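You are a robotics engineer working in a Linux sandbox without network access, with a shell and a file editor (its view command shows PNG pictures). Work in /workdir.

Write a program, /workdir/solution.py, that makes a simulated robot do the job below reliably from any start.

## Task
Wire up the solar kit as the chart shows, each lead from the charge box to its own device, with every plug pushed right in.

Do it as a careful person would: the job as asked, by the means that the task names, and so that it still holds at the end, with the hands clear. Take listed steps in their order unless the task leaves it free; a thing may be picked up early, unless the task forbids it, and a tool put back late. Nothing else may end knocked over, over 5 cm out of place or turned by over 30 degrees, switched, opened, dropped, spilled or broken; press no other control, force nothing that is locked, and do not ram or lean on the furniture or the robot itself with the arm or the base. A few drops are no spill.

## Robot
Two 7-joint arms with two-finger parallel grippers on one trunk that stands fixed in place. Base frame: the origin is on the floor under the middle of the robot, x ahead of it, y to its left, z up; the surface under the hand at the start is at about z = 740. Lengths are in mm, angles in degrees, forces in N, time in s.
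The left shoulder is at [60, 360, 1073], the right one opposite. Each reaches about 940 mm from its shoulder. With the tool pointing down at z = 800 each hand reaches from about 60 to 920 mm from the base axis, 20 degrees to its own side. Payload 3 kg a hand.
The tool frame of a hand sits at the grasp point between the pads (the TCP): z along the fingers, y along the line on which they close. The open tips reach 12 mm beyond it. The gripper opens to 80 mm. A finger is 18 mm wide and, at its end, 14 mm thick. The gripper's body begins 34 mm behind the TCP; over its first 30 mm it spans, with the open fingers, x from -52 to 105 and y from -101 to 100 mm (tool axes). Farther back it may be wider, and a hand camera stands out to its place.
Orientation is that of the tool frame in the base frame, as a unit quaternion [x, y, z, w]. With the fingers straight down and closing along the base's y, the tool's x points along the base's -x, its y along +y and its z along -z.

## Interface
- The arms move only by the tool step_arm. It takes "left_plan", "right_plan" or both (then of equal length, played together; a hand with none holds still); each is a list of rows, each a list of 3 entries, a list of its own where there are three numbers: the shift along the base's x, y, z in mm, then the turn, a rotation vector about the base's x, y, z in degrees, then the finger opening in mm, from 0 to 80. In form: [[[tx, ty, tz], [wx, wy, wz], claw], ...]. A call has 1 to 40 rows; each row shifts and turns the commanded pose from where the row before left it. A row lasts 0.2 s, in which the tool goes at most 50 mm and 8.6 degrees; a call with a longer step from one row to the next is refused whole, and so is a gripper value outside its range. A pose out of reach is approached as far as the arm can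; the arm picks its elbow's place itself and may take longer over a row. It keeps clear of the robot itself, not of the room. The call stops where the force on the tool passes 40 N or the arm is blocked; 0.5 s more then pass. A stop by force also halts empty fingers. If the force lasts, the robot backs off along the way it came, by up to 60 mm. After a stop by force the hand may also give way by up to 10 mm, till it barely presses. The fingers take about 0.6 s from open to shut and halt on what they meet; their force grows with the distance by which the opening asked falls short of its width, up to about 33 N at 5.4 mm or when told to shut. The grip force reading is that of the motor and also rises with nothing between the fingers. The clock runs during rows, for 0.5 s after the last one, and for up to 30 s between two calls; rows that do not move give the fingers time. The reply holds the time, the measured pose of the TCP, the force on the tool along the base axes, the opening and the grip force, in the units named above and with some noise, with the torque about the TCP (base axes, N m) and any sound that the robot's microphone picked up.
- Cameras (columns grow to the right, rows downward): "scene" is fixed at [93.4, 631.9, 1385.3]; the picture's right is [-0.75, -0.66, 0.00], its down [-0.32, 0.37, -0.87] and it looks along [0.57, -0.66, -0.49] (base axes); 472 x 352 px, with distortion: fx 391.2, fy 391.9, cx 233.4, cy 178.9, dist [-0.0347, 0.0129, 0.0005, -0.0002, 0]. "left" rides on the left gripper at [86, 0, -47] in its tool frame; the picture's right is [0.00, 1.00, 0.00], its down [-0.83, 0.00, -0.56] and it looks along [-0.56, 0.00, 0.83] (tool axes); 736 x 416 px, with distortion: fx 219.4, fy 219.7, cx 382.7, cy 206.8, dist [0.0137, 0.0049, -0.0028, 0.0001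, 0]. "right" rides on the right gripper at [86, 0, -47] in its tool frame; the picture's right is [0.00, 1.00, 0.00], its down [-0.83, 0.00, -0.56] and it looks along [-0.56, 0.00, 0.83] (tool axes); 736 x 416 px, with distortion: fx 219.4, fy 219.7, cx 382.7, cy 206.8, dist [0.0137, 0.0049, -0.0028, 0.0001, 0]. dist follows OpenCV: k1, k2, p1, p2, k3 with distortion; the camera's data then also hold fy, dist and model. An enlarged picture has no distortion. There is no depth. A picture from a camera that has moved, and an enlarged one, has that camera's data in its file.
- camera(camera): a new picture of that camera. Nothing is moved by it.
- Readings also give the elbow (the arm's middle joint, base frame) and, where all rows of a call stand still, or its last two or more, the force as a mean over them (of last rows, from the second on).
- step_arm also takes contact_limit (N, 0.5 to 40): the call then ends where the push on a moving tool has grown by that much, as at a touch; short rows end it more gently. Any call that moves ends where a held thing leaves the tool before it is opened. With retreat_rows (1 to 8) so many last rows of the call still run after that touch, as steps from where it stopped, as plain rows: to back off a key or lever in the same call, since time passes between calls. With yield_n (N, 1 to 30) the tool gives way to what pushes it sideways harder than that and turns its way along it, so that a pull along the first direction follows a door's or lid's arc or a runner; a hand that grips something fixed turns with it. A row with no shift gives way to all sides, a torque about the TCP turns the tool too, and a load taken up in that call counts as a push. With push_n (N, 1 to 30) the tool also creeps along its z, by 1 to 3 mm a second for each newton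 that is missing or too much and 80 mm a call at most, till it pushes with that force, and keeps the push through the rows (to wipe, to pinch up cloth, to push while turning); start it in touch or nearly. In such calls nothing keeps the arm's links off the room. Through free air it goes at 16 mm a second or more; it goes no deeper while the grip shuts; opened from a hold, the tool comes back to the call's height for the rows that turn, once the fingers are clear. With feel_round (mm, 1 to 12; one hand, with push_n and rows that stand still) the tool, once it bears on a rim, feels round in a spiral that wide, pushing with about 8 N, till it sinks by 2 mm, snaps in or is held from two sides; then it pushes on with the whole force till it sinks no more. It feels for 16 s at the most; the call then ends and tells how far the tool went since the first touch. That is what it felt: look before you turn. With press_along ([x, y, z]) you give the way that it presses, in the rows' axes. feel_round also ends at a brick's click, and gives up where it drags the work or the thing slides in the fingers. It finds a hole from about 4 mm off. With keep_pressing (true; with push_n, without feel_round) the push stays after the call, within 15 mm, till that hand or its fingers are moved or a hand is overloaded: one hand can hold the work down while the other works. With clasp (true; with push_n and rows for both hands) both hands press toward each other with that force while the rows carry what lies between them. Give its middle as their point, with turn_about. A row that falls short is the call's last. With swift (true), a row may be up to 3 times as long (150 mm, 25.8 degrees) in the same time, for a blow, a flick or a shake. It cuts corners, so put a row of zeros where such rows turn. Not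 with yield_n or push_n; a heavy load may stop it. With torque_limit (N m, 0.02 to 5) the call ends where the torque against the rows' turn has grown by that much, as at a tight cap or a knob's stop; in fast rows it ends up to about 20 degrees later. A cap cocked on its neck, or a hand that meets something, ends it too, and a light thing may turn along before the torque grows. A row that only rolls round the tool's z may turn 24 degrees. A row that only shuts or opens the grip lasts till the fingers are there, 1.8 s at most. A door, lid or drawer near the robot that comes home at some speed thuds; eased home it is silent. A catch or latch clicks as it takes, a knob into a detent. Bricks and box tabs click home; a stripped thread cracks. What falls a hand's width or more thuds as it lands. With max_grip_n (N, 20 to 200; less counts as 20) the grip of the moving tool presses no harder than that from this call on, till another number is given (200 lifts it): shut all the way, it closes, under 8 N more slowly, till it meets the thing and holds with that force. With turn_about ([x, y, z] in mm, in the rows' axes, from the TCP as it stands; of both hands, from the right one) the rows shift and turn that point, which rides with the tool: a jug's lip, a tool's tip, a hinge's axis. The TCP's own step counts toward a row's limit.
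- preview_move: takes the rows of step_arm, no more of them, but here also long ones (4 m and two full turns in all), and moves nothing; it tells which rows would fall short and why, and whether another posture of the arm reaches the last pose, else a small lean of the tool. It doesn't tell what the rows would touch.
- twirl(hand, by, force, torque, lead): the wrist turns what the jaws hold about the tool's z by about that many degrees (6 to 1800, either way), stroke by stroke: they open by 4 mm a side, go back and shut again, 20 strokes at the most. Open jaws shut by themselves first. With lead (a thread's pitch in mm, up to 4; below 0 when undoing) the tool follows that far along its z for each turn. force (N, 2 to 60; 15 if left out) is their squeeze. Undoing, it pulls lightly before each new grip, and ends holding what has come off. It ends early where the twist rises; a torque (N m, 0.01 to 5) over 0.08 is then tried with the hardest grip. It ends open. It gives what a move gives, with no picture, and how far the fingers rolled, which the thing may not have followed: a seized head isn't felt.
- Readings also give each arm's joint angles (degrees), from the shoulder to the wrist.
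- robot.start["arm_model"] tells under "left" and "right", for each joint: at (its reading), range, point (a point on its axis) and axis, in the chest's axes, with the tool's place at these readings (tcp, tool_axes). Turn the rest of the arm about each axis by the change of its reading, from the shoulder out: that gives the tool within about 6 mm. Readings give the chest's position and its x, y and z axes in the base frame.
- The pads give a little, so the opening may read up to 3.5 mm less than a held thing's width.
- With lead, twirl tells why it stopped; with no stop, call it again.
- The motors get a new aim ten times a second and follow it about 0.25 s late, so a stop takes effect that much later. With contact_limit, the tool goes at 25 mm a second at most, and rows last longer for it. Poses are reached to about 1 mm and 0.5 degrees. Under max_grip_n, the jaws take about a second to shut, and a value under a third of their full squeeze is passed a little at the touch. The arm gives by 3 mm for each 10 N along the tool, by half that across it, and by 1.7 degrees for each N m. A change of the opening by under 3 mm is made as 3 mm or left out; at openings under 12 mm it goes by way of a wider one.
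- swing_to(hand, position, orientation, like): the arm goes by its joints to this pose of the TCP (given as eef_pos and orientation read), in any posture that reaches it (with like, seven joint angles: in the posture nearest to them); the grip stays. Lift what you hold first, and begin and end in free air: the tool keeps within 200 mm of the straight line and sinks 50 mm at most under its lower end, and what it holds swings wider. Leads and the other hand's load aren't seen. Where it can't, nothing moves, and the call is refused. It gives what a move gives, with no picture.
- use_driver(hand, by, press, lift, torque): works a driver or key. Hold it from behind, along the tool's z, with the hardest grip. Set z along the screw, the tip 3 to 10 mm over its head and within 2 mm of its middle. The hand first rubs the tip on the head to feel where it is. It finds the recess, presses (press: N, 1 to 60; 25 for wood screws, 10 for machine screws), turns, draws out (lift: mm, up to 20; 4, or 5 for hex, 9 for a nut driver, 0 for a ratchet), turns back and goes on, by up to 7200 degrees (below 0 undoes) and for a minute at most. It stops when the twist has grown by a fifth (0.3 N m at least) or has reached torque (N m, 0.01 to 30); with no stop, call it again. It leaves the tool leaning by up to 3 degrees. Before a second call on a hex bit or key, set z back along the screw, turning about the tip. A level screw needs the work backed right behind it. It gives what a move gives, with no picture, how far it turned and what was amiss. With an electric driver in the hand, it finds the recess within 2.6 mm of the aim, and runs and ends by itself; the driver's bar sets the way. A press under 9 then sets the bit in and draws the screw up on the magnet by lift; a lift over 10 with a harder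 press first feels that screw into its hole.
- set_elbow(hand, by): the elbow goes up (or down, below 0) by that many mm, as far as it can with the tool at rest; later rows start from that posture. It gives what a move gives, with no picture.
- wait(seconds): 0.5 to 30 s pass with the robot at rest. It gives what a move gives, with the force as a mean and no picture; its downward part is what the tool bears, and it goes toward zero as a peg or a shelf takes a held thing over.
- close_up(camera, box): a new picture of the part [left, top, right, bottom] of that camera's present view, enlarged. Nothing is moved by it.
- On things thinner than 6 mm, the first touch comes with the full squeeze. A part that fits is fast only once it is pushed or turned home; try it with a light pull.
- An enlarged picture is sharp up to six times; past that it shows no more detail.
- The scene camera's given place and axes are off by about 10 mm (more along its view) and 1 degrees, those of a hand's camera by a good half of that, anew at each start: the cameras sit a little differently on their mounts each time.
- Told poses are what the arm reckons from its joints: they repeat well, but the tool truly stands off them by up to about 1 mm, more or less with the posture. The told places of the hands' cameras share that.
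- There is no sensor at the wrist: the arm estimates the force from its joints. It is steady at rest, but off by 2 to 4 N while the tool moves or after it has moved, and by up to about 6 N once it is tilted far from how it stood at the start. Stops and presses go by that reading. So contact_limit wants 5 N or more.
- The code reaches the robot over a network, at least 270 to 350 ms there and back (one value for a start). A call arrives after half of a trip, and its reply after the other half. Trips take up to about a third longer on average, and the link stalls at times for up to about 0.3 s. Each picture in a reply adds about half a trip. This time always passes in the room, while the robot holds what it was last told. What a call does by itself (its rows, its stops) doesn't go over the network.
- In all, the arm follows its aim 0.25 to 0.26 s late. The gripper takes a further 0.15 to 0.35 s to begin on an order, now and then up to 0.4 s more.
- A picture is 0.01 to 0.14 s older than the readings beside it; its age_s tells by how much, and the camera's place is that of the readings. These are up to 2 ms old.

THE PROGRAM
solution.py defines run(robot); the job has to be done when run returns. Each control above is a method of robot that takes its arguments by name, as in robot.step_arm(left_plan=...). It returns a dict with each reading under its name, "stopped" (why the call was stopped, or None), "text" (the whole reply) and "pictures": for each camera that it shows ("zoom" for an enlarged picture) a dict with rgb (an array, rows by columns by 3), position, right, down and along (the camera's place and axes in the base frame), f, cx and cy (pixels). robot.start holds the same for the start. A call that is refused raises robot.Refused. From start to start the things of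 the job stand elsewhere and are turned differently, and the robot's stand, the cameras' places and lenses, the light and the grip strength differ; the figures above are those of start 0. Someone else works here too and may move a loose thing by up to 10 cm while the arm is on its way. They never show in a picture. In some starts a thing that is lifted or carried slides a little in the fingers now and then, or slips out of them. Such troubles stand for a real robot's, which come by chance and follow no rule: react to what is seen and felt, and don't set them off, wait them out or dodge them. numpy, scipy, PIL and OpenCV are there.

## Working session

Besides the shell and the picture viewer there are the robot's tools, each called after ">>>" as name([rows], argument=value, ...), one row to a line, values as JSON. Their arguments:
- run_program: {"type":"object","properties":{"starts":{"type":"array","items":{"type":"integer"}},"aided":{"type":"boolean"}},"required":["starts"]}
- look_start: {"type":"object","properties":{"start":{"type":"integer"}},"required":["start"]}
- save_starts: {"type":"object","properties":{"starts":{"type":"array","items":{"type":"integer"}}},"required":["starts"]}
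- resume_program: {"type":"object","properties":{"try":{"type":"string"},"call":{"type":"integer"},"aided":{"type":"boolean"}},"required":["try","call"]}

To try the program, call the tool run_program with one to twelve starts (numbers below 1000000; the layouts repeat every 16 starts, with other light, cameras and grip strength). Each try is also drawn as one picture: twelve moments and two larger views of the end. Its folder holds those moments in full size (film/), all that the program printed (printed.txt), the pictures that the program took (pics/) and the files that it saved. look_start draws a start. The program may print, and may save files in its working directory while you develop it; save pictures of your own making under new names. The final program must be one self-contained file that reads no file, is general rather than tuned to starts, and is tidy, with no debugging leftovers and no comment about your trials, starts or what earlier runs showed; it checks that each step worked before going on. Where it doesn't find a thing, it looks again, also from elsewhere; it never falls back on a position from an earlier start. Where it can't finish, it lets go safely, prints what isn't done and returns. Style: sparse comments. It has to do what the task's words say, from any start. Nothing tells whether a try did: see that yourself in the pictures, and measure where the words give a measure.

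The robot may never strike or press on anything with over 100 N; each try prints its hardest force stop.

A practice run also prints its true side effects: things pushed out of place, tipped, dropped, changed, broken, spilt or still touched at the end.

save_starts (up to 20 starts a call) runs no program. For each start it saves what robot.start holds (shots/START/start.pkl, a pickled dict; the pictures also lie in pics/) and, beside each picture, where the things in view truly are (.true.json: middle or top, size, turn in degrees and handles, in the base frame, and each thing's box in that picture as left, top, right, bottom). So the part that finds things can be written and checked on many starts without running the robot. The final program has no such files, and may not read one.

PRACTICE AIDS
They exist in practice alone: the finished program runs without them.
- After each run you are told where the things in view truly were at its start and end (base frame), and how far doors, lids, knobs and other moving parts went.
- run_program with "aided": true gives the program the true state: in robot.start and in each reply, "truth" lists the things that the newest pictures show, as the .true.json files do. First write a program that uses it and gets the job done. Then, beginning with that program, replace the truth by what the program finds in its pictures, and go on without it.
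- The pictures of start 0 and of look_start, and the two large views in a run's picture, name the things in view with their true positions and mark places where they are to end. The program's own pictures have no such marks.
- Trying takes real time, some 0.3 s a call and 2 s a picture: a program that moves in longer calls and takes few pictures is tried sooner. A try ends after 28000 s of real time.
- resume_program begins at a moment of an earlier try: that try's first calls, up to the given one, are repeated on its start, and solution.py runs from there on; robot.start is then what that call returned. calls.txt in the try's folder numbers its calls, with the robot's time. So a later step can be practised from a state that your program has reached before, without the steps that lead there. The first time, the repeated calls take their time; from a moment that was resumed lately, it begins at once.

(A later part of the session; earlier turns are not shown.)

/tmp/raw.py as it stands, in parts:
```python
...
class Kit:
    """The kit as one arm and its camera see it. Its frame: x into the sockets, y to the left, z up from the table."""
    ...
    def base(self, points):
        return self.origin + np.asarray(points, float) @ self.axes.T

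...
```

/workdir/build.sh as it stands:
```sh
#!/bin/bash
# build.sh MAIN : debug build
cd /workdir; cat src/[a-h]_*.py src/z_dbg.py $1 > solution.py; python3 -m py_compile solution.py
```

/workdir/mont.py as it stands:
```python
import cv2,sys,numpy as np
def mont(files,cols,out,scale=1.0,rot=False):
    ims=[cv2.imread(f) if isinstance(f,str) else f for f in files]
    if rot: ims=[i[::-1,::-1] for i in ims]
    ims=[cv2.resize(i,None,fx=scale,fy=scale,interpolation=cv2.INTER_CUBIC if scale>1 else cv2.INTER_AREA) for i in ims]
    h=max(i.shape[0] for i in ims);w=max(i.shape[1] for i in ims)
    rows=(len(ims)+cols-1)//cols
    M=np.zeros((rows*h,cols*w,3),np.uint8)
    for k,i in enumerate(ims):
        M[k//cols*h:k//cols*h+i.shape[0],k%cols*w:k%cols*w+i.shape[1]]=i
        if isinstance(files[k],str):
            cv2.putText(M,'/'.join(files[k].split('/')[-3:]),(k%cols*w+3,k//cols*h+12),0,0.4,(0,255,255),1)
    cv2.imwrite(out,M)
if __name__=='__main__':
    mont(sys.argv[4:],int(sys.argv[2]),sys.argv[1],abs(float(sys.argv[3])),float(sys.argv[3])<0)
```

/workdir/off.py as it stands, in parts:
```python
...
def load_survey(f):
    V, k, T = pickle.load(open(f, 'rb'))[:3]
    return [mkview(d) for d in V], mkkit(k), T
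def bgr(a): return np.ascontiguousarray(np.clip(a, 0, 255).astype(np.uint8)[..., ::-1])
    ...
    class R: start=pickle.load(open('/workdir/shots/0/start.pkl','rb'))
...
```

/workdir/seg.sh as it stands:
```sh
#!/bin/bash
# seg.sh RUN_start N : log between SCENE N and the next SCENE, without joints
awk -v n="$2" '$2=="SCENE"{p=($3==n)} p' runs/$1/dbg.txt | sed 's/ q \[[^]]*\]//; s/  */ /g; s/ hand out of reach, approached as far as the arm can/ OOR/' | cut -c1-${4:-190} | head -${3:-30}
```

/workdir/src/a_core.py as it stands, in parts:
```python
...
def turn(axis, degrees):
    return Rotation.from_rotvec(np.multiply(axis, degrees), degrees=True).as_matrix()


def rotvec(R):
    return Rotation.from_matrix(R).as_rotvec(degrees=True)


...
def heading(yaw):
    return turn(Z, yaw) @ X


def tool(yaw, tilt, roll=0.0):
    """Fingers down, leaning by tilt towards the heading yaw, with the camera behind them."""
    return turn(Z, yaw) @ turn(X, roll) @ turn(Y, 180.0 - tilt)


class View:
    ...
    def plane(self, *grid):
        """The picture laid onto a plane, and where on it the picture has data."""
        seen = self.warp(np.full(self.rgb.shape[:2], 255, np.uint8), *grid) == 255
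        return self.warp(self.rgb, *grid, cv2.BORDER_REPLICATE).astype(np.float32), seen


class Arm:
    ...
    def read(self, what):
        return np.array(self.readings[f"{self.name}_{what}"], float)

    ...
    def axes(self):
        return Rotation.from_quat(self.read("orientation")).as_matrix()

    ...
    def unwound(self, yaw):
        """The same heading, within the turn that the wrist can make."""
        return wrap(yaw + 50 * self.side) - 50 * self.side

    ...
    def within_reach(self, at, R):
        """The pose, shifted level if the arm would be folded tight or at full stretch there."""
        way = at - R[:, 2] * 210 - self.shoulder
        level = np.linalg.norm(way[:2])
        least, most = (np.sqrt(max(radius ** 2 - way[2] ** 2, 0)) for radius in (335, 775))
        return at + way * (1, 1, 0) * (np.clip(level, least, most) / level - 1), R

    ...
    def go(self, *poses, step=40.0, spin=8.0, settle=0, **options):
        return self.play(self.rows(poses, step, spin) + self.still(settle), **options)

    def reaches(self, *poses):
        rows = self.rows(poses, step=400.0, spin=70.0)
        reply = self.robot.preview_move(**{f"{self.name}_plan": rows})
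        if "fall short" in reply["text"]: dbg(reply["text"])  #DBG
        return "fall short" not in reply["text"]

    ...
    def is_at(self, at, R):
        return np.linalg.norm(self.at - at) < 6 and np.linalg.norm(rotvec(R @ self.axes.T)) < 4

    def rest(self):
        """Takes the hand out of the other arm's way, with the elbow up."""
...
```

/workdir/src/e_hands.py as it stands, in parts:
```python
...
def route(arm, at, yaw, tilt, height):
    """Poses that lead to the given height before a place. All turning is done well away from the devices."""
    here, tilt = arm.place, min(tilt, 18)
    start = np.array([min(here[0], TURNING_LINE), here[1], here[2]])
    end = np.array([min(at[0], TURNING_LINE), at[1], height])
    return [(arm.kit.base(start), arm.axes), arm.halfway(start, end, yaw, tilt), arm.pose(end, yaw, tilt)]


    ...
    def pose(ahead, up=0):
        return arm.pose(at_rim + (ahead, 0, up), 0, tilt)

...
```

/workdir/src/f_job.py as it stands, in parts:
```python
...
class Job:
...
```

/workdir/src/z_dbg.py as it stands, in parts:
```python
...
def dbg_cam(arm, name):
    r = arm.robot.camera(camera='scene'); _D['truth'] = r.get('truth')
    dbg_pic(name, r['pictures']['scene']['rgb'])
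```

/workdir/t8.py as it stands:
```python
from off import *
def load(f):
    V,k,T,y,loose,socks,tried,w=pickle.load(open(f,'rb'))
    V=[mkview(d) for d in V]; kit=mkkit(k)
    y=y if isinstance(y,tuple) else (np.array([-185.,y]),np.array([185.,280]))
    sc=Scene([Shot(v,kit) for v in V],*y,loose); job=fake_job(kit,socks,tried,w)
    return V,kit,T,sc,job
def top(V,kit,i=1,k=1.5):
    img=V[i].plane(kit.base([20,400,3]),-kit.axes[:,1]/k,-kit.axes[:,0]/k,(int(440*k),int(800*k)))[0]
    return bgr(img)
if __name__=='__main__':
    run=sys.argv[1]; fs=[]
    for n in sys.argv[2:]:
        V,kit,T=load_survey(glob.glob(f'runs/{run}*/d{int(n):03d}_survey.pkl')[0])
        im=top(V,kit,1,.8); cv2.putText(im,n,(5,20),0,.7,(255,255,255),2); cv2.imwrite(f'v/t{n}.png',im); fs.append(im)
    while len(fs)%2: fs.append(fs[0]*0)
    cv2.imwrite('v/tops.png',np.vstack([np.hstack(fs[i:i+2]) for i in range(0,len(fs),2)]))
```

```bash
cd /workdir; for n in 30 31 32 33 36 37 39; do ./seg.sh 025_start120 $n 12 150 | grep -v "w 27.3\|w 80"; done; python3 t8.py 025_start120 2 3 29 30 33 36
```

```text
1021 SCENE 30 at -267,-179 found 3 of 12 cpu 62 blu(-330 -66 6|87) bla(-251 -59 9|25) bla(-266 -180 6|-43)
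1021 MOVE plug in black right [-271.7 -174.4 16. ] yaw -43 tilt 28 open 27 behind 8 cost 1.1 charge box
1026 mv r [-271.1 -174.4 114.9] y-43 t18.0 w 27.0 F [ 1 0 -1] 
1031 mv r [-272.5 -174.8 40.1] y-43 t28.1 w 27.0 F [ 0 0 -1] 
1033 mv r [-271.5 -174.3 16.2] y-43 t28.0 w 27.0 F [ 1 -1 -1] 
1035 mv r [-271.5 -174.2 16.2] y-43 t28.0 w 11.7 F [ 1 -1 -1] 
1037 mv r [-271.5 -174.2 16.2] y-43 t28.0 w 26.7 F [ 1 -1 -1] 
1040 mv r [-260.7 -174.4 44.5] y-43 t-0.2 w 26.7 F [ 4 1 -1] 
1042 mv r [-260.7 -174.5 44.5] y-43 t-0.2 w 0.0 F [ 4 1 -1] 
1044 mv r [-260.2 -174.5 31. ] y-43 t-0.1 w 0.0 F [3 1 1] stopped in row 9 (right hand): TOUCH
1050 mv r [-240.6 -152.9 21.1] y-43 t-0.0 w 0.0 F [3 1 0] 
1050 TROUBLE the fingers did not get the black plug as they should
1059 SCENE 31 at -240,-152 found 5 of 12 cpu 63 red(-376 101 8|115)?0.60/0.07 whi(-254 81 9|-99)?0.59/0.04 blu(-330 -66 6|88) bla(-250 -61 8|13) bla(-
1059 MOVE plug in black right [-265.7 -171.6 16. ] yaw -37 tilt 28 open 27 behind 8 cost 3.7 charge box
1073 mv r [-265.8 -172.2 15.6] y-38 t28.1 w 11.7 F [1 1 0] 
1074 mv r [-265.8 -172.2 15.6] y-38 t28.1 w 26.7 F [1 1 0] 
1078 mv r [-263.4 -181.4 44.8] y-38 t-0.0 w 26.7 F [ 0 1 -1] 
1080 mv r [-263.5 -181.1 44.7] y-38 t-0.0 w 0.0 F [ 0 1 -1] 
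1082 mv r [-263.2 -181.6 31.9] y-38 t-0.0 w 0.0 F [ 1 0 -1] stopped in row 9 (right hand): TOUCH
1087 mv r [-281.1 -206.3 17. ] y-37 t0.2 w 0.0 F [2 1 0] 
1087 TROUBLE the fingers did not get the black plug as they should
1098 SCENE 32 at -281,-206 found 4 of 12 cpu 65 gre(-417 -62 10|90) blu(-330 -66 6|88) bla(-250 -59 9|22) bla(-256 -173 6|-29)
1098 MOVE plug in black right [-262.9 -169.5 16. ] yaw -29 tilt 28 open 27 behind 8 cost 3.8 charge box
1104 mv r [-263.4 -170.3 114.8] y-29 t17.7 w 27.0 F [1 0 0] 
1106 mv r [-263.7 -168.9 39.6] y-29 t28.2 w 27.0 F [-1 0 -1] 
1109 mv r [-262.4 -169.3 15.2] y-29 t28.2 w 27.0 F [ 0 0 -1] 
1110 mv r [-262.3 -169.5 15.4] y-29 t28.2 w 11.7 F [ 0 0 -1] 
1112 mv r [-262.3 -169.5 15.4] y-29 t28.2 w 26.7 F [ 0 0 -1] 
1116 mv r [-252.8 -167.9 44.9] y-29 t-0.3 w 26.7 F [3 1 0] 
1117 mv r [-252.8 -167.8 45. ] y-29 t-0.3 w 0.0 F [3 1 0] 
1120 mv r [-251.8 -166.5 31.4] y-29 t-0.3 w 0.0 F [4 1 2] stopped in row 9 (right hand): TOUCH
1125 mv r [-237.7 -140.5 20.1] y-29 t-0.3 w 0.0 F [3 1 4] 
1125 TROUBLE the fingers did not get the black plug as they should
1148 SCENE 33 at -237,-140 found 5 of 12 cpu 66 red(-373 97 7|-72)?0.66/0.05 whi(-254 81 9|-98)?0.61/0.07 blu(-330 -66 6|87) bla(-250 -159 6|-39) bla(
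1148 MOVE plug in black right [-255.9 -154. 16. ] yaw -39 tilt 28 open 27 behind 8 cost 1.4 charge box
1154 mv r [-256.8 -152.3 115.8] y-39 t17.9 w 26.7 F [2 0 0] 
1158 mv r [-256.1 -154. 39.4] y-39 t28.0 w 26.7 F [ 0 0 -1] 
1161 mv r [-256.2 -153.5 17. ] y-39 t28.0 w 26.7 F [1 0 0] 
1162 mv r [-256.1 -153.4 16.6] y-40 t28.0 w 17.4 F [ 0 -1 0] 
1164 mv r [-267.3 -144.3 99.9] y-40 t27.9 w 17.4 F [ 0 0 -1] 
1167 mv r [-144.8 -100.7 111.3] y-0 t18.2 w 17.4 F [ 0 1 -1] 
1170 mv r [-51.9 -99.8 60.5] y-0 t29.0 w 17.4 F [-1 -1 -1] 
1172 mv r [-37.1 -99.4 62. ] y-0 t29.0 w 17.4 F [-1 -1 -1] 
1174 mv r [ -29.8 -100.1 62.4] y-0 t29.0 w 17.4 F [-1 0 -2] stopped in row 8 (right hand): TOUCH
1174 depth 3.64
1224 SCENE 36 at -185,82 found 4 of 11 cpu 68 red(-374 97 7|-72)?0.80/0.01 whi(-255 81 8|-96) blu(-331 -65 6|87) bla(-145 71 10|32)
1224 MOVE plug in black right [-154.5 65.7 20.8] yaw 32 tilt 23 open 27 behind 11 cost 3.5 radio
1229 mv r [-154. 65.9 115.6] y32 t18.1 w 27.0 F [ 1 1 -1] 
1231 mv r [-153.9 65.9 44.7] y31 t22.9 w 27.0 F [-1 0 -2] 
1234 mv r [-154.6 65.1 20.7] y31 t23.2 w 27.0 F [1 1 0] 
1235 mv r [-154.6 65. 20.8] y31 t23.2 w 12.0 F [1 1 0] 
1237 mv r [-154. 65.9 20.8] y31 t23.2 w 27.0 F [1 1 0] 
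1240 mv r [-150.1 76.8 44.1] y32 t-0.2 w 27.0 F [1 1 1] 
1242 mv r [-150. 76.7 43.9] y32 t-0.0 w 0.0 F [1 1 1] 
1244 mv r [-148. 78.2 29.9] y31 t0.0 w 0.0 F [1 2 4] 
1250 mv r [-163.4 102. 16.8] y31 t0.0 w 0.0 F [ 1 -5 7] 
1250 TROUBLE the fingers did not get the black plug as they should
1261 SCENE 37 at -185,102 found 4 of 11 cpu 70 red(-374 97 8|-72)?0.82/0.03 whi(-255 82 7|-96) blu(-331 -65 7|86) bla(-135 67 10|17)?0.64/0.05
1261 MOVE plug in black right [-145.1 64.2 20.9] yaw 17 tilt 17 open 27 behind 11 cost 6.2 radio
1272 mv r [-145.4 64.2 21.3] y17 t16.2 w 12.0 F [0 0 0] 
1274 mv r [-145.5 64.1 21.2] y17 t16.2 w 27.0 F [0 0 0] 
1278 mv r [-136.2 74.5 45.2] y17 t15.5 w 27.0 F [ 0 0 -1] 
1279 mv r [-136.3 74.5 45.2] y17 t15.5 w 0.0 F [ 0 0 -1] 
1282 mv r [-135.9 74.7 37.8] y17 t15.5 w 0.0 F [0 0 0] stopped in row 7 (right hand): TOUCH
1287 mv r [-144.3 101.6 22.4] y17 t15.5 w 0.0 F [ 1 -1 -1] 
1287 TROUBLE the fingers did not get the black plug as they should
1331 SCENE 39 at -185,89 found 4 of 11 cpu 73 red(-374 96 7|-72)?0.80/0.04 whi(-255 81 7|-95) blu(-331 -66 6|86) bla(-146 86 10|44)?0.66/0.05
1331 MOVE plug in black right [-153.7 78.5 21.1] yaw 44 tilt 20 open 27 behind 11 cost 3.5 radio
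1336 mv r [-153.3 78.3 114.6] y43 t17.7 w 26.7 F [1 0 0] 
1338 mv r [-153.2 79.4 45.5] y44 t20.3 w 26.7 F [ 1 2 -1] 
1340 mv r [-154.3 78.4 21.3] y44 t20.1 w 26.7 F [2 1 1] 
1342 mv r [-154.4 78.3 21.3] y44 t20.1 w 12.0 F [1 2 1] 
1343 mv r [-154.4 78.3 21.3] y44 t20.1 w 27.0 F [2 1 1] 
1347 mv r [-150.4 91.1 44.2] y43 t-0.2 w 27.0 F [1 1 1] 
1348 mv r [-150.3 91. 44.2] y43 t-0.2 w 0.0 F [1 1 1] 
1351 mv r [-150.4 91.2 31.5] y44 t0.2 w 0.0 F [ 1 -1 0] stopped in row 9 (right hand): TOUCH
1356 mv r [-169.9 113.6 18.8] y44 t0.3 w 0.0 F [0 0 5] 
1356 TROUBLE the fingers did not get the black plug as they should
```

View /workdir/v/tops.png

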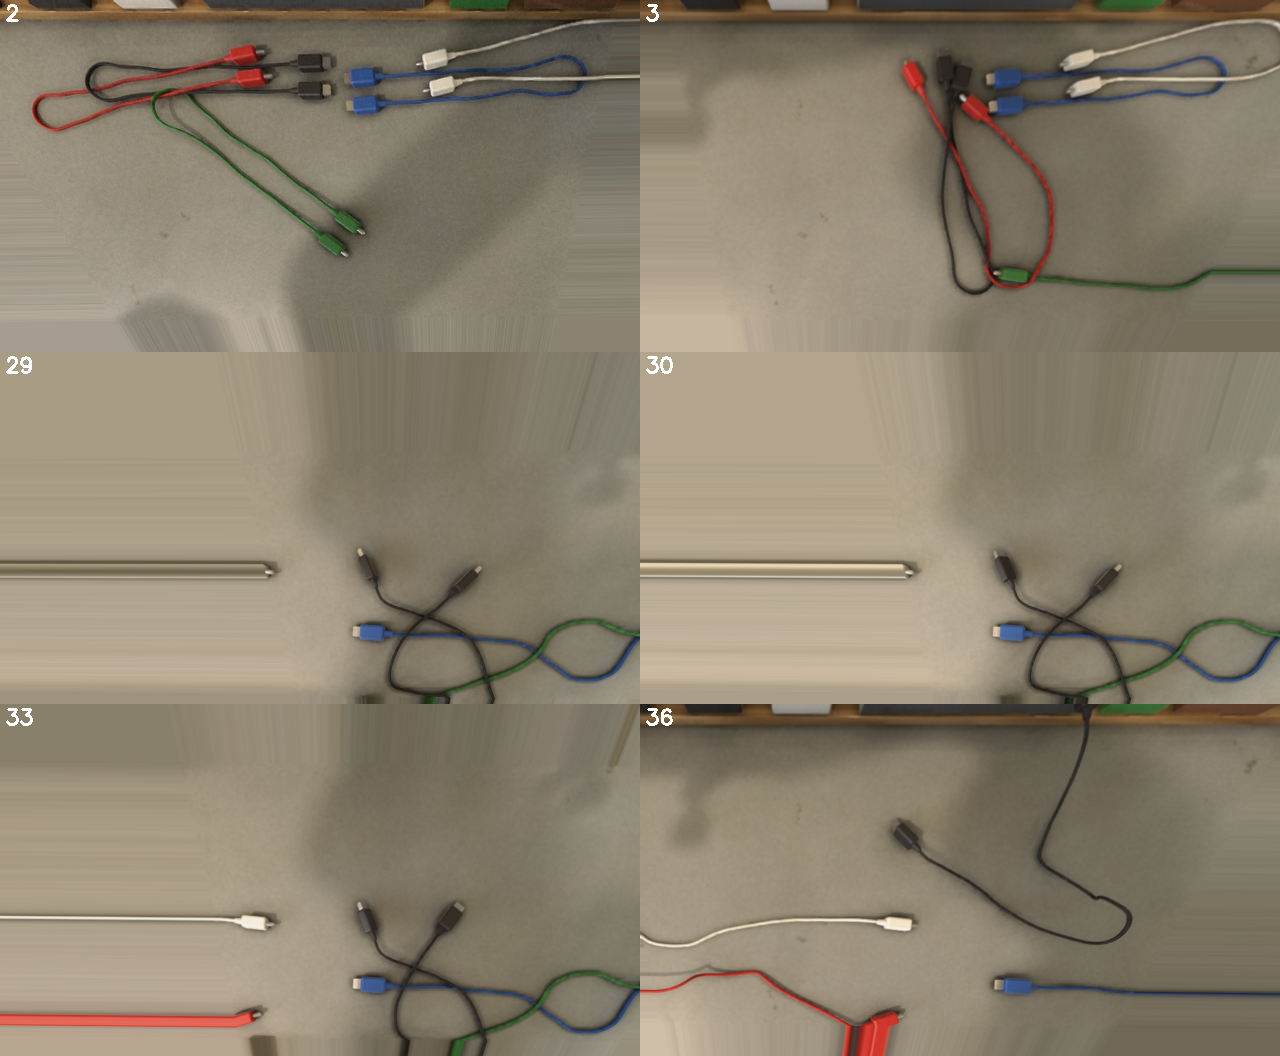

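```bash
cd /workdir && cat > t27.py <<'E'
from off import *
ims=[]
for a in sys.argv[1:]:
    r,s=a.split(':')
    V,kit,T=load_survey(f'runs/{r}_start{s}/d001_survey.pkl')
    k=1.7
    g=(kit.base([-10,420,4]),-kit.axes[:,1]/k,-kit.axes[:,0]/k,(int(190*k),int(840*k)))
    P=[v.plane(*g) for v in V]
    im=P[2][0]*P[2][1][...,None]
    for i in (1,0): im=np.where(P[i][1][...,None],P[i][0],im)
    im=bgr(im*1.25); cv2.putText(im,f'{a} L{int(s)%16}',(5,20),0,.6,(255,255,255),2); ims.append(im)
cv2.imwrite('v/tops.png',np.vstack(ims))
E
python3 t27.py 025:120 025:114 025:127 025:97
```

```text
(no output)
```

View /workdir/v/tops.png

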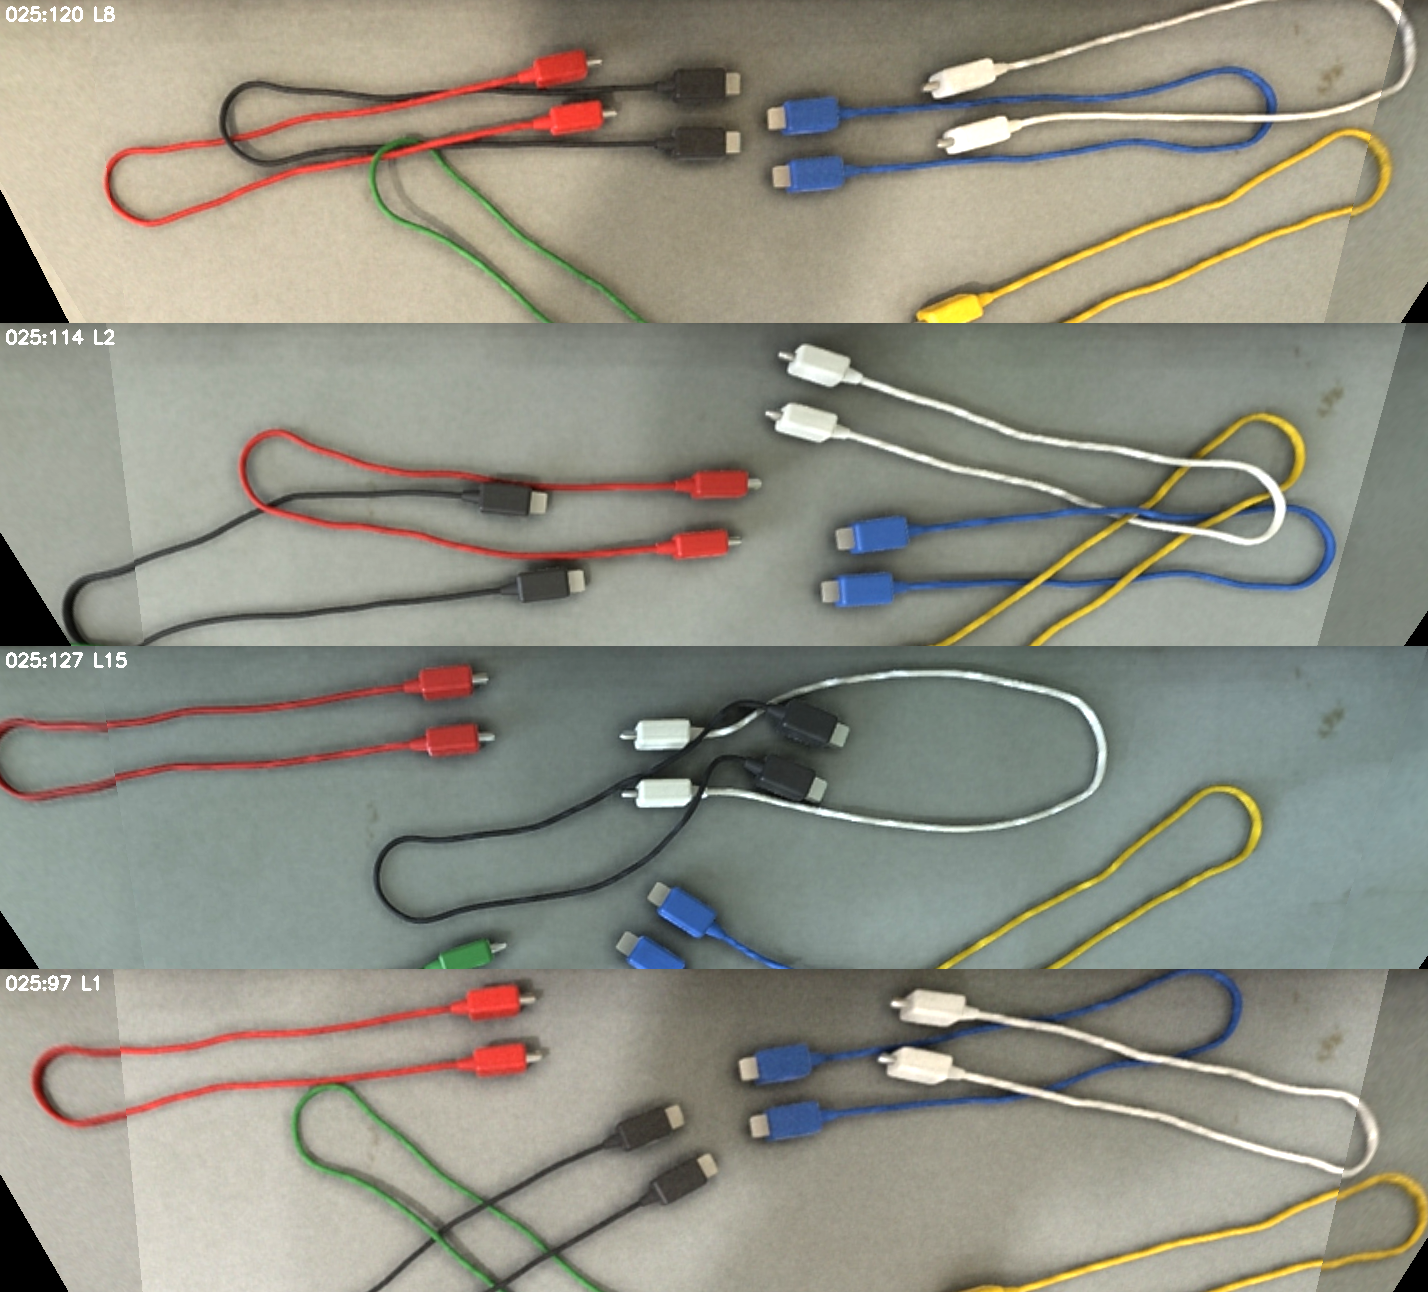

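```bash
cd /workdir
./seg.sh 025_start120 90 40 210; ls runs/025_start120/film | tail -4; cat runs/025_start120/printed.txt | tail -4
```

```text
2447 SCENE 90 at -207,-24 found 1 of 1 cpu 97 bla(-173 -38 7|13)?0.50/0.21
2447 MOVE plug in black right [-184.2 -40.3 16.3] yaw 13 tilt 33 open 27 behind 11 cost 12.5 radio
2452 mv r [-184.2 -40.1 114.8] y13 t18.1 w 26.7 F [ 1 2 -1] 
2454 mv r [-183.3 -40.1 41.2] y13 t33.4 w 26.7 F [ 0 0 -1] 
2457 mv r [-184.2 -39.3 18.9] y13 t33.8 w 26.4 F [0 1 5] 
2458 mv r [-183.8 -39.7 18.2] y13 t33.7 w 16.8 F [ 0 -1 4] 
2462 mv r [-218.2 -48.4 81.2] y12 t34.1 w 16.8 F [ 5 3 -2] stopped in row 11 (right hand): the force on the tool passed its limit at 50 N (the readings are from after the stop)
2462 TROUBLE the right hand was held up on its way
2463 mv r [-218. -47.7 81.2] y12 t34.1 w 16.8 F [ 4 3 -2] 
2467 mv r [-217.5 -47.8 21.9] y12 t34.3 w 16.8 F [3 2 4] 
2470 mv r [-217.1 -48.1 22.3] y12 t34.5 w 26.4 F [0 1 0] 
2473 mv r [-211.9 -50.1 141.7] y11 t35.0 w 27.0 F [ 5 2 -4] stopped in row 7 (right hand): the force on the tool passed its limit at 54 N (the readings are from after the stop)
2476 mv r [-169.2 -97.7 186.6] y2 t0.6 w 80.1 F [ 7 7 -6] stopped in row 6 (right hand): the force on the tool passed its limit at 52 N (the readings are from after the stop)
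2479 mv r [-185.2 -21.4 196.5] y-2 t-5.5 w 79.8 F [ 9 0 -5] stopped in row 5 (right hand): the force on the tool passed its limit at 53 N (the readings are from after the stop)
2482 mv r [-198.3 -39.6 194.9] y-4 t-3.8 w 80.1 F [ 8 1 -6] stopped in row 3 (right hand): the force on the tool passed its limit at 49 N (the readings are from after the stop)
08_1272s.png
09_1574s.png
10_2156s.png
11_2497s.png
could not plug in the black lead this time: the right hand was held up on its way
stopped: the right arm is stuck
the hands may not be clear: the right arm is stuck
not done: black lead to the radio
```

```bash
cd /workdir && ls runs/025_start120 | grep -v pkl; ls runs/025_start120/pics | tail -6; python3 mont.py v/m.png 2 1 runs/025_start120/film/11_2497s.png $(ls runs/025_start120/pics/*.png | tail -1); tail -12 runs/025_start120/dbg.txt | sed 's/ q \[[^]]*\]//' | cut -c1-170
```

```text
calls.txt
dbg.txt
film
film.png
pics
printed.txt
solution.py
994_zoom.json
994_zoom.png
996_zoom.json
996_zoom.png
998_zoom.json
998_zoom.png
2476   mv r [-169.2  -97.7  186.6] y2 t0.6 w 80.1 F [ 7  7 -6] stopped in row 6 (right hand): the force on the tool passed its limit at 52 N (the readings are from after 
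2479   mv r [-185.2  -21.4  196.5] y-2 t-5.5 w 79.8 F [ 9  0 -5] stopped in row 5 (right hand): the force on the tool passed its limit at 53 N (the readings are from afte
2482   mv r [-198.3  -39.6  194.9] y-4 t-3.8 w 80.1 F [ 8  1 -6] stopped in row 3 (right hand): the force on the tool passed its limit at 49 N (the readings are from afte
2482 SCENE 91 at -218,-48 found 0 of 1 cpu 98 
2485   mv r [-213.5  -54.4  176.7] y-5 t-9.1 w 80.1 F [10  3 -4] stopped in row 3 (right hand): the force on the tool passed its limit at 63 N (the readings are from afte
2488   mv r [-222.6  -32.2  170.1] y-7 t-8.4 w 80.1 F [10  1 -5] stopped in row 3 (right hand): the force on the tool passed its limit at 62 N (the readings are from afte
2490   mv r [-230.1  -38.   165.1] y-9 t-6.4 w 80.1 F [11  2 -4] stopped in row 2 (right hand): the force on the tool passed its limit at 49 N (the readings are from afte
2490 SCENE 92 at -370,0 found 0 of 1 cpu 98 
2493   mv r [-222.5  -67.   173.1] y-10 t-4.5 w 80.1 F [11  9 -6] stopped in row 3 (right hand): the force on the tool passed its limit at 49 N (the readings are from aft
2494   mv r [-199.6  -93.6  186.4] y-11 t-2.8 w 80.1 F [ 17  22 -11] stopped (right hand): the force on the tool passed its limit at 50 N (the readings are from after the
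2496   mv r [-197.3  -96.6  188.8] y-13 t-1.6 w 80.1 F [ 16  22 -12] stopped in row 2 (right hand): the force on the tool passed its limit at 50 N (the readings are from 
2497   mv r [-189.5 -102.1  191.9] y-14 t-0.7 w 80.1 F [ 14  24 -14] stopped (right hand): the force on the tool passed its limit at 50 N (the readings are from after the
```

View /workdir/v/m.png

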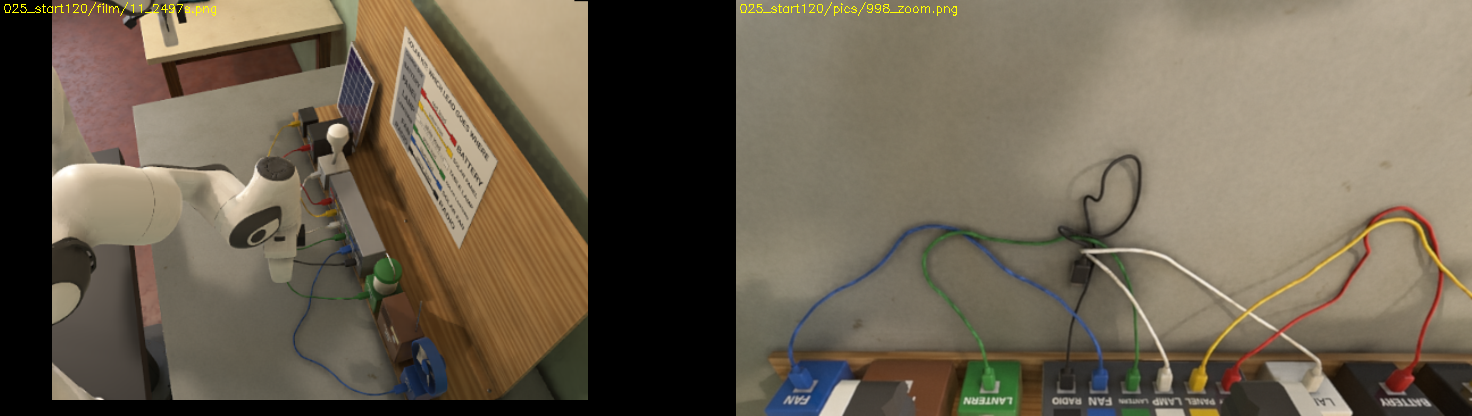

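```bash
cd /workdir && cat > src/x10.py <<'E'
def run(robot):
    job = Job(robot)
    for arm in job.arms:
        arm.kit = Kit(np.array([770., 0, 792]), 0)
        arm.rest()
    for arm, helper, y in ((job.arms[1], job.arms[0], -250), (job.arms[0], job.arms[1], 250), (job.arms[0], job.arms[1], -225)):
        yaw = -60 * arm.side
        point = np.array([-280., y, 160])
        tip = np.array([33, 0, -9.5]) @ tool(0, 28)
        at = point - tool(yaw, 28) @ tip
        arm.opening = 27.
        print(arm.name, y, arm.go(*route(arm, at, yaw, 28, 170), arm.pose(at, yaw, 28)), arm.place - at)
        def pinch(back, roll, up=0):
            return arm.kit.base(point + heading(yaw) * (5.5 + back) + Z * up), tool(arm.kit.yaw + yaw + 180, 90, roll)
        helper.opening = 30.
        mid = helper.within_reach((helper.at + pinch(70, 0)[0]) / 2, tool(helper.unwound(yaw + 180) / 2, 45))
        for roll in (90, -90):
            print('roll', roll, helper.reaches(mid, pinch(70, 0), pinch(0, 0), pinch(0, roll)))
        print(helper.go(mid, pinch(70, 0)), helper.is_at(*pinch(70, 0)), helper.read('joint angles'))
        print(helper.go(pinch(0, 0), step=10), helper.is_at(*pinch(0, 0)), helper.read('joint angles'))
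        dbg_cam(arm, 'a')
        for roll in (90, 0, -90):
            print(roll, helper.go(pinch(0, roll), spin=15), helper.is_at(*pinch(0, roll)), helper.read('joint angles'), helper.read('elbow'))
        dbg_cam(arm, 'b')
        helper.go(pinch(70, -90), pinch(70, 0), mid)
        helper.rest()
        print('rest', helper.read('joint angles'))
        arm.rest()
E
./build.sh src/x10.py
```

```text
(no output)
```

>>> run_program(starts=[0], aided=true)

```text
start 0: the program crashed; ended at 19 s after 9 calls; force stops 0; side effects: none; picture: runs/026_start0/film.png
truly, at the start (base frame, mm): yellow lead middle [502.0, -186.0, 743.0]; yellow plug middle [529.0, -32.0, 747.0], turned -17.0 degrees; yellow plug middle [561.0, -42.0, 747.0], turned -19.0 degrees; red lead middle [657.0, 281.0, 743.0]; red plug middle [695.0, 131.0, 747.0], turned -164.0 degrees; red plug middle [727.0, 141.0, 747.0], turned -160.0 degrees; white lead middle [715.0, -141.0, 742.0]; white plug middle [695.0, 4.0, 747.0], turned 20.0 degrees; white plug middle [727.0, 16.0, 747.0], turned 20.0 degrees; green lead middle [492.0, 214.0, 743.0]; green plug middle [488.0, 58.0, 747.0], turned -175.0 degrees; green plug middle [522.0, 61.0, 747.0], turned -175.0 degrees; black lead middle [686.0, 349.0, 744.0]; black plug middle [614.0, 210.0, 746.0], turned 159.0 degrees; black plug middle [645.0, 200.0, 746.0], turned 162.0 degrees; blue lead middle [507.0, -79.0, 742.0]
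truly, at the end (base frame, mm): yellow lead middle [502.0, -186.0, 743.0]; yellow plug middle [529.0, -32.0, 747.0], turned -17.0 degrees; yellow plug middle [561.0, -42.0, 747.0], turned -19.0 degrees; red lead middle [657.0, 281.0, 743.0]; red plug middle [695.0, 131.0, 747.0], turned -164.0 degrees; red plug middle [727.0, 141.0, 747.0], turned -160.0 degrees; white lead middle [715.0, -141.0, 742.0]; white plug middle [695.0, 4.0, 747.0], turned 20.0 degrees; white plug middle [727.0, 16.0, 747.0], turned 20.0 degrees; green lead middle [492.0, 214.0, 743.0]; green plug middle [488.0, 58.0, 747.0], turned -175.0 degrees; green plug middle [522.0, 61.0, 747.0], turned -175.0 degrees; black lead middle [686.0, 349.0, 744.0]; black plug middle [614.0, 210.0, 746.0], turned 159.0 degrees; black plug middle [645.0, 200.0, 746.0], turned 162.0 degrees; blue lead middle [507.0, -79.0, 742.0]
right -250 None [ 0.3  0.7 -0.3]
roll 90 True
roll -90 True
None True [ 163.9  -93.8 -104.6   90.     9.7   47.  -110. ]
None False [ 163.6  -98.3 -101.4   90.7    2.4   45.1 -105.8]
Traceback (most recent call last):
  File "solution.py", line 1357, in run
    print(roll, helper.go(pinch(0, roll), spin=15), helper.is_at(*pinch(0, roll)), helper.read('joint angles'), helper.read('elbow'))
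                ~~~~~~~~~^^^^^^^^^^^^^^^^^^^^^^^^^
  File "solution.py", line 185, in go
    return self.play(self.rows(poses, step, spin) + self.still(settle), **options)
           ~~~~~~~~~^^^^^^^^^^^^^^^^^^^^^^^^^^^^^^^^^^^^^^^^^^^^^^^^^^^^^^^^^^^^^^
  File "solution.py", line 179, in play
    reply = self.note(self.robot.step_arm(**{f"{self.name}_plan": rows[i:i + 40]}, **options))
                      ~~~~~~~~~~~~~~~~~~~^^^^^^^^^^^^^^^^^^^^^^^^^^^^^^^^^^^^^^^^^^^^^^^^^^^^
Refused: row 1 steps farther than a row can; nothing moved
```

```bash
cd /workdir && cut -c1-330 runs/026_start0/dbg.txt; python3 - <<'E'
import pickle
s=pickle.load(open('shots/0/start.pkl','rb'))
for k,v in s['arm_model'].items(): print(k,v)
E
python3 mont.py v/m.png 2 1 runs/026_start0/d001_a.jpg runs/026_start0/film/11*
```

```text
3   mv l [-369.2  549.   312.6] y-0 t-0.0 w 80.0 F [-1  0  0] q [ -7 -28 -21 148 -11  59 -20] 
7   mv r [-370.1 -549.9  312.9] y0 t0.1 w 80.0 F [ 0  0 -1] q [ -7 -29 -21 148 -11  59 -20] 
10   mv r [-296.2 -277.9  169.2] y60 t28.0 w 27.5 F [ 0  0 -1] q [  53   -9  -42  158   57   18 -103] 
16   mv l [-242.7 -186.3  158.2] y-120 t89.7 w 29.8 F [-3  6  3] q [ 164  -94 -105   90   10   47 -110] 
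18   mv l [-249.5 -194.5  159.4] y-120 t89.7 w 29.8 F [-2  5  4] q [ 164  -98 -101   91    2   45 -106] left hand out of reach, approached as far as the arm can: row 2 (row 2: joint 1, 2 at its end (1 is at the shoulder); short by 7.0 mm and 0.0 degrees)
left {'at': [11.18, -20.1, 8.29, 134.1, 3.11, 65.83, 17.73], 'range': [[-164.0, 164.0], [-99.0, 99.0], [-164.0, 164.0], [6.0, 174.0], [-164.0, 164.0], [-33.0, 179.0], [-209.0, 119.0]], 'point': [[60.0, 360.0, 0.0], [60.0, 360.0, 0.0], [-46.5, 381.1, 296.8], [26.4, 354.5, 324.8], [390.9, 233.5, 242.7], [390.9, 233.5, 242.7], [474.7, 206.8, 135.7]], 'axis': [[0.0, 0.0, -1.0], [0.1939, 0.981, 0.0], [0.3371, -0.0666, -0.9391], [0.3247, 0.9445, 0.0495], [-0.8692, 0.2773, 0.4094], [0.304, 0.9527, 0.0], [0.0001, 0.0, 1.0]], 'slides': [False, False, False, False, False, False, False], 'tcp': [474.7, 206.8, 35.7], 'tool_axes': [[-1.0, -0.0006, 0.0001], [-0.0006, 1.0, 0.0], [-0.0001, 0.0, -1.0]]}
right {'at': [15.22, 9.13, 4.52, 100.28, -0.76, 70.63, 19.9], 'range': [[-164.0, 164.0], [-99.0, 99.0], [-164.0, 164.0], [6.0, 174.0], [-164.0, 164.0], [-33.0, 179.0], [-209.0, 119.0]], 'point': [[60.0, -360.0, 0.0], [60.0, -360.0, 0.0], [108.4, -346.8, 312.0], [185.0, -319.2, 299.0], [551.7, -187.4, 249.4], [551.7, -187.4, 249.4], [634.4, -157.4, 142.4]], 'axis': [[0.0, 0.0, 1.0], [-0.2626, 0.9649, 0.0], [0.1531, 0.0416, 0.9873], [-0.3368, 0.9415, 0.0125], [0.8868, 0.3217, -0.3317], [-0.341, 0.9401, 0.0], [-0.0001, 0.0, -1.0]], 'slides': [False, False, False, False, False, False, False], 'tcp': [634.4, -157.4, 42.4], 'tool_axes': [[-1.0, -0.0006, 0.0001], [-0.0006, 1.0, 0.0], [-0.0001, 0.0, -1.0]]}
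```

View /workdir/v/m.png

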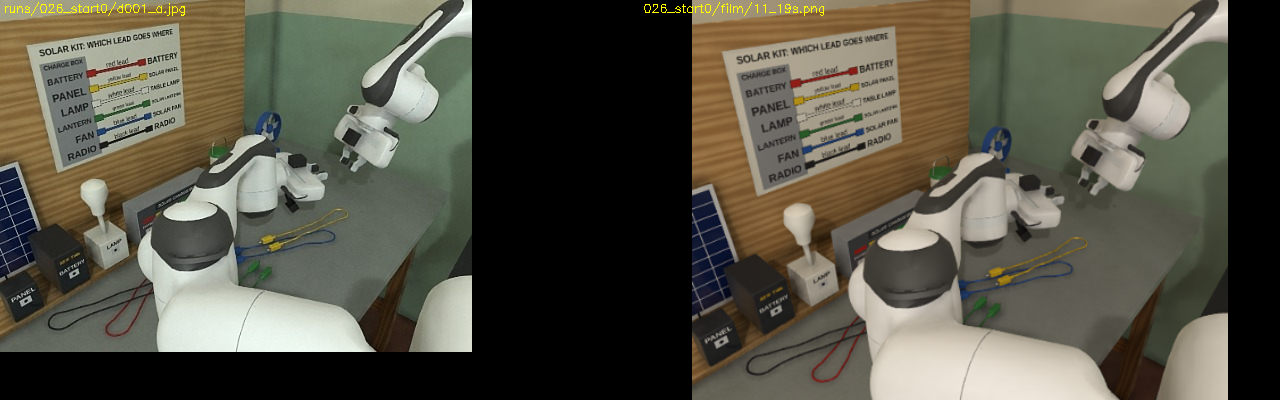

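```bash
cd /workdir && cat > src/x10.py <<'E'
def run(robot):
    job = Job(robot)
    for arm in job.arms:
        arm.rest()
    for arm, helper, y, face in ((job.arms[1], job.arms[0], -100, 770), (job.arms[0], job.arms[1], -140, 720), (job.arms[0], job.arms[1], 140, 720)):
        arm.kit = helper.kit = Kit(np.array([face, 0., 792]), 0)
        yaw = -90 * arm.side
        point = np.array([-220., y, 170])
        tip = np.array([33, 0, -9.5]) @ tool(0, 28)
        F = turn(Z, yaw) @ turn(Y, -31)
        at = point - tool(yaw, 59) @ tip
        arm.opening = 27.
        arm.go(arm.pose((-300, 300 * arm.side, 100), 0, 28))
        print(arm.name, y, arm.go(*route(arm, at, yaw, 28, 170), arm.pose(at, yaw, 59)), arm.place - at, arm.read('joint angles'))
        def pinch(back, roll):
            return arm.kit.base(point + F @ X * (5.5 + back)), F @ tool(180, 90, roll)
        helper.opening = 30.
        way = route(helper, point + F @ X * 150, -yaw, 0, 250)
        for roll in (90, -90):
            print('roll', roll, helper.reaches(*way, pinch(50, 0), pinch(0, 0), pinch(0, roll)))
        print(helper.go(*way, pinch(50, 0)), helper.is_at(*pinch(50, 0)), helper.read('joint angles'))
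        print(helper.go(pinch(0, 0), step=10), helper.at - pinch(0, 0)[0], helper.read('joint angles'))
        dbg_cam(arm, 'a')
        for roll in (90, 0, -90):
            print(roll, helper.go(pinch(0, roll)), helper.at - pinch(0, roll)[0], helper.read('joint angles'), helper.read('elbow'))
        dbg_cam(arm, 'b')
        helper.go(pinch(50, -90), way[-1])
        helper.rest()
        print('rest', helper.read('joint angles'))
        arm.rest()
E
./build.sh src/x10.py
```

```text
(no output)
```

>>> run_program(starts=[0], aided=true)

```text
start 0: the program ran to its end; ended at 152 s after 48 calls; force stops 0; side effects: none; picture: runs/027_start0/film.png
truly, at the start (base frame, mm): yellow lead middle [502.0, -186.0, 743.0]; yellow plug middle [529.0, -32.0, 747.0], turned -17.0 degrees; yellow plug middle [561.0, -42.0, 747.0], turned -19.0 degrees; red lead middle [657.0, 281.0, 743.0]; red plug middle [695.0, 131.0, 747.0], turned -164.0 degrees; red plug middle [727.0, 141.0, 747.0], turned -160.0 degrees; white lead middle [715.0, -141.0, 742.0]; white plug middle [695.0, 4.0, 747.0], turned 20.0 degrees; white plug middle [727.0, 16.0, 747.0], turned 20.0 degrees; green lead middle [492.0, 214.0, 743.0]; green plug middle [488.0, 58.0, 747.0], turned -175.0 degrees; green plug middle [522.0, 61.0, 747.0], turned -175.0 degrees; black lead middle [686.0, 349.0, 744.0]; black plug middle [614.0, 210.0, 746.0], turned 159.0 degrees; black plug middle [645.0, 200.0, 746.0], turned 162.0 degrees; blue lead middle [507.0, -79.0, 742.0]
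truly, at the end (base frame, mm): yellow lead middle [502.0, -186.0, 743.0]; yellow plug middle [529.0, -32.0, 747.0], turned -17.0 degrees; yellow plug middle [561.0, -42.0, 747.0], turned -19.0 degrees; red lead middle [657.0, 281.0, 743.0]; red plug middle [695.0, 131.0, 747.0], turned -164.0 degrees; red plug middle [727.0, 141.0, 747.0], turned -160.0 degrees; white lead middle [715.0, -141.0, 742.0]; white plug middle [695.0, 4.0, 747.0], turned 20.0 degrees; white plug middle [727.0, 16.0, 747.0], turned 20.0 degrees; green lead middle [492.0, 214.0, 743.0]; green plug middle [488.0, 58.0, 747.0], turned -175.0 degrees; green plug middle [522.0, 61.0, 747.0], turned -175.0 degrees; black lead middle [686.0, 349.0, 744.0]; black plug middle [614.0, 210.0, 746.0], turned 159.0 degrees; black plug middle [645.0, 200.0, 746.0], turned 162.0 degrees; blue lead middle [507.0, -79.0, 742.0]
right -100 None [ 0.  -0.3  0.2] [-66.7  71.   73.3 137.5 -20.1  20.2 -79.5]
roll 90 True
roll -90 True
None True [   9.7   23.    24.3  119.1   85.6   39.5 -131.4]
None [-0.6  1.5  0.1] [  13.3   29.7   25.4  113.5   87.7   34.9 -133.1]
90 None [0.2 0.2 1. ] [ -19.6   51.7   65.4  117.1   51.9    9.8 -208.5] [ 339.   380.  1242.1]
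0 None [ 1.4  0.3 -1.8] [ -12.6   43.7   56.6  114.6   67.3   17.6 -127.1] [ 320.   347.  1270.1]
-90 None [-0.4 -0.   1.3] [ -5.2  37.2  47.4 113.9  76.1  24.1 -40. ] [ 300.   321.2 1290.9]
rest [-30.9 -26.9   1.9 148.6   0.9  58.2 -29.9]
left -140 None [-32.  156.9 -18.9] [ 163.5  -39.7 -112.3  123.1  112.2  -32.7 -140.2]
roll 90 True
roll -90 True
None True [  30.3    5.1  -25.9  142.1   76.6   63.9 -142.3]
None [ 0.1  0.7 -0.4] [  32.7   10.   -22.   140.5   84.    61.3 -144.9]
90 None [-0.5 -0.9 -0.3] [ 35.1  10.1 -24.8 140.7  84.3  61.8 -54.7] [ 185.  -314.2 1370.8]
0 None [ 0.2 -0.2 -0.2] [  32.5    9.9  -21.9  140.7   84.3   61.2 -145.6] [ 186.  -316.1 1370.8]
-90 None [-0.7  0.7 -0.1] [ -71.5   57.    79.   147.9   11.3   16.9 -191.4] [ 223.8 -594.  1232.1]
rest [ -8.  -28.4 -20.1 148.3 -11.2  58.9 -20.1]
left 140 None [ 0.5 -0.3  0.7] [-111.   -22.6  116.2  140.6   90.    77.1 -148.2]
roll 90 True
roll -90 True
None True [  13.3   21.1   28.   122.1   93.3   34.2 -134.4]
None [-0.6 -0.3 -0.1] [  17.2   28.8   28.6  115.4   95.2   29.8 -136.6]
90 None [ 1.  -0.2  0.1] [ 15.2  29.5  30.9 115.2  94.8  28.7 -46.9] [ 257.9 -261.9 1312.9]
0 None [-0.3 -0.4  0.4] [  17.3   28.8   28.4  115.4   95.9   30.1 -137.3] [ 253.8 -258.  1315. ]
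-90 None [-0.4 -0.4  0.5] [ -21.2   63.4   67.6  125.    -4.8   -4.7 -160.8] [ 363.8 -395.8 1186. ]
rest [-19.5 -27.   -9.2 148.5  -4.7  58.  -25.4]
```

```bash
cd /workdir; cat > t28.py <<'E'
from off import *
S=pickle.load(open('shots/0/start.pkl','rb'))
def fk(name,q):
    m=S['arm_model'][name]; p=np.array(m['tcp']); R=np.array(m['tool_axes']).T
    for i in range(6,-1,-1):
        T=turn(np.array(m['axis'][i]),q[i]-m['at'][i]); c=np.array(m['point'][i]); p=c+T@(p-c); R=T@R
    return p+S['chest position'],R
def ik(name,p,R,q3=0):
    def f(x):
        a,B=fk(name,[x[0],x[1],q3,*x[2:]]); return np.r_[(a-p)/5,rotvec(B@R.T)]
    r=least_squares(f,[30,20,120,60,50,-120]); return r.x.round().astype(int), round(r.cost,2)
tip=np.array([33,0,-9.5])@tool(0,28)
for yaw,up in ((90,31),(90,15),(70,31),(50,40),(30,50),(60,20)):
  print('yaw',yaw,'up',up)
  for bx,y in ((520,-130),(570,-70),(520,130)):
    F=turn(Z,yaw)@turn(Y,-up); P=np.array([bx,y,910.]); R=F@tool(0,28)
    print('  ',bx,y,'main',*ik('right',P-R@tip,R),'helper',*ik('left',P+F@X*5,F@tool(180,90)))
E
python3 t28.py
```

```text
yaw 90 up 31
   520 -130 main [   8   13  137   80   60 -145] 0.0 helper [  41   27  114  100   41 -134] 0.0
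   570 -70 main [  14   20  126   82   57 -140] 0.0 helper [  32   27  113   92   47 -133] 0.0
   520 130 main [  38   26  118  100   43 -137] 0.0 helper [  12   12  137   82   58 -143] 0.0
yaw 90 up 15
   520 -130 main [  14    8  139   68   46 -131] 0.0 helper [  36   30  116  113   57 -147] 0.0
   570 -70 main [  19   16  127   68   44 -125] 0.0 helper [  28   31  114  105   62 -145] 0.0
   520 130 main [  42   24  117   77   31 -114] 0.0 helper [   6   18  135   89   74 -153] 0.0
yaw 70 up 31
   520 -130 main [  13    7  146  104   48 -149] 0.0 helper [  36   32  107   78   57 -130] 0.0
   570 -70 main [  20   15  134  107   44 -145] 0.0 helper [  28   33  104   73   63 -130] 0.0
   520 130 main [  44   23  120  130   29 -148] 0.0 helper [   9   18  127   63   71 -143] 0.0
yaw 50 up 40
   520 -130 main [  17    6  152  139   51 -165] 0.0 helper [  35   37   95   55   68 -126] 0.0
   570 -70 main [  23   14  140  144   45 -164] 0.0 helper [  28   39   91   51   73 -128] 0.0
   520 130 main [  46   23  123  174   35 -176] 0.0 helper [  12   21  118   44   75 -143] 0.0
yaw 30 up 50
   520 -130 main [  25    9  157  174   64 -179] 0.0 helper [  37   42   83   37   77 -129] 0.0
   570 -70 main [  29   16  144  179   58 -180] 0.0 helper [  31   43   79   34   82 -132] 0.0
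   520 130 main [  52   26  126  208   53 -193] 0.0 helper [  17   22  113   29   77 -148] 0.0
yaw 60 up 20
   520 -130 main [  22    3  147  109   29 -140] 0.0 helper [  32   39   99   77   74 -135] 0.0
   570 -70 main [  27   12  134  109   25 -135] 0.0 helper [  24   41   95   72   80 -135] 0.0
   520 130 main [  50   24  115  130   10 -137] 0.0 helper [   6   27  117   60   87 -148] 0.0
```

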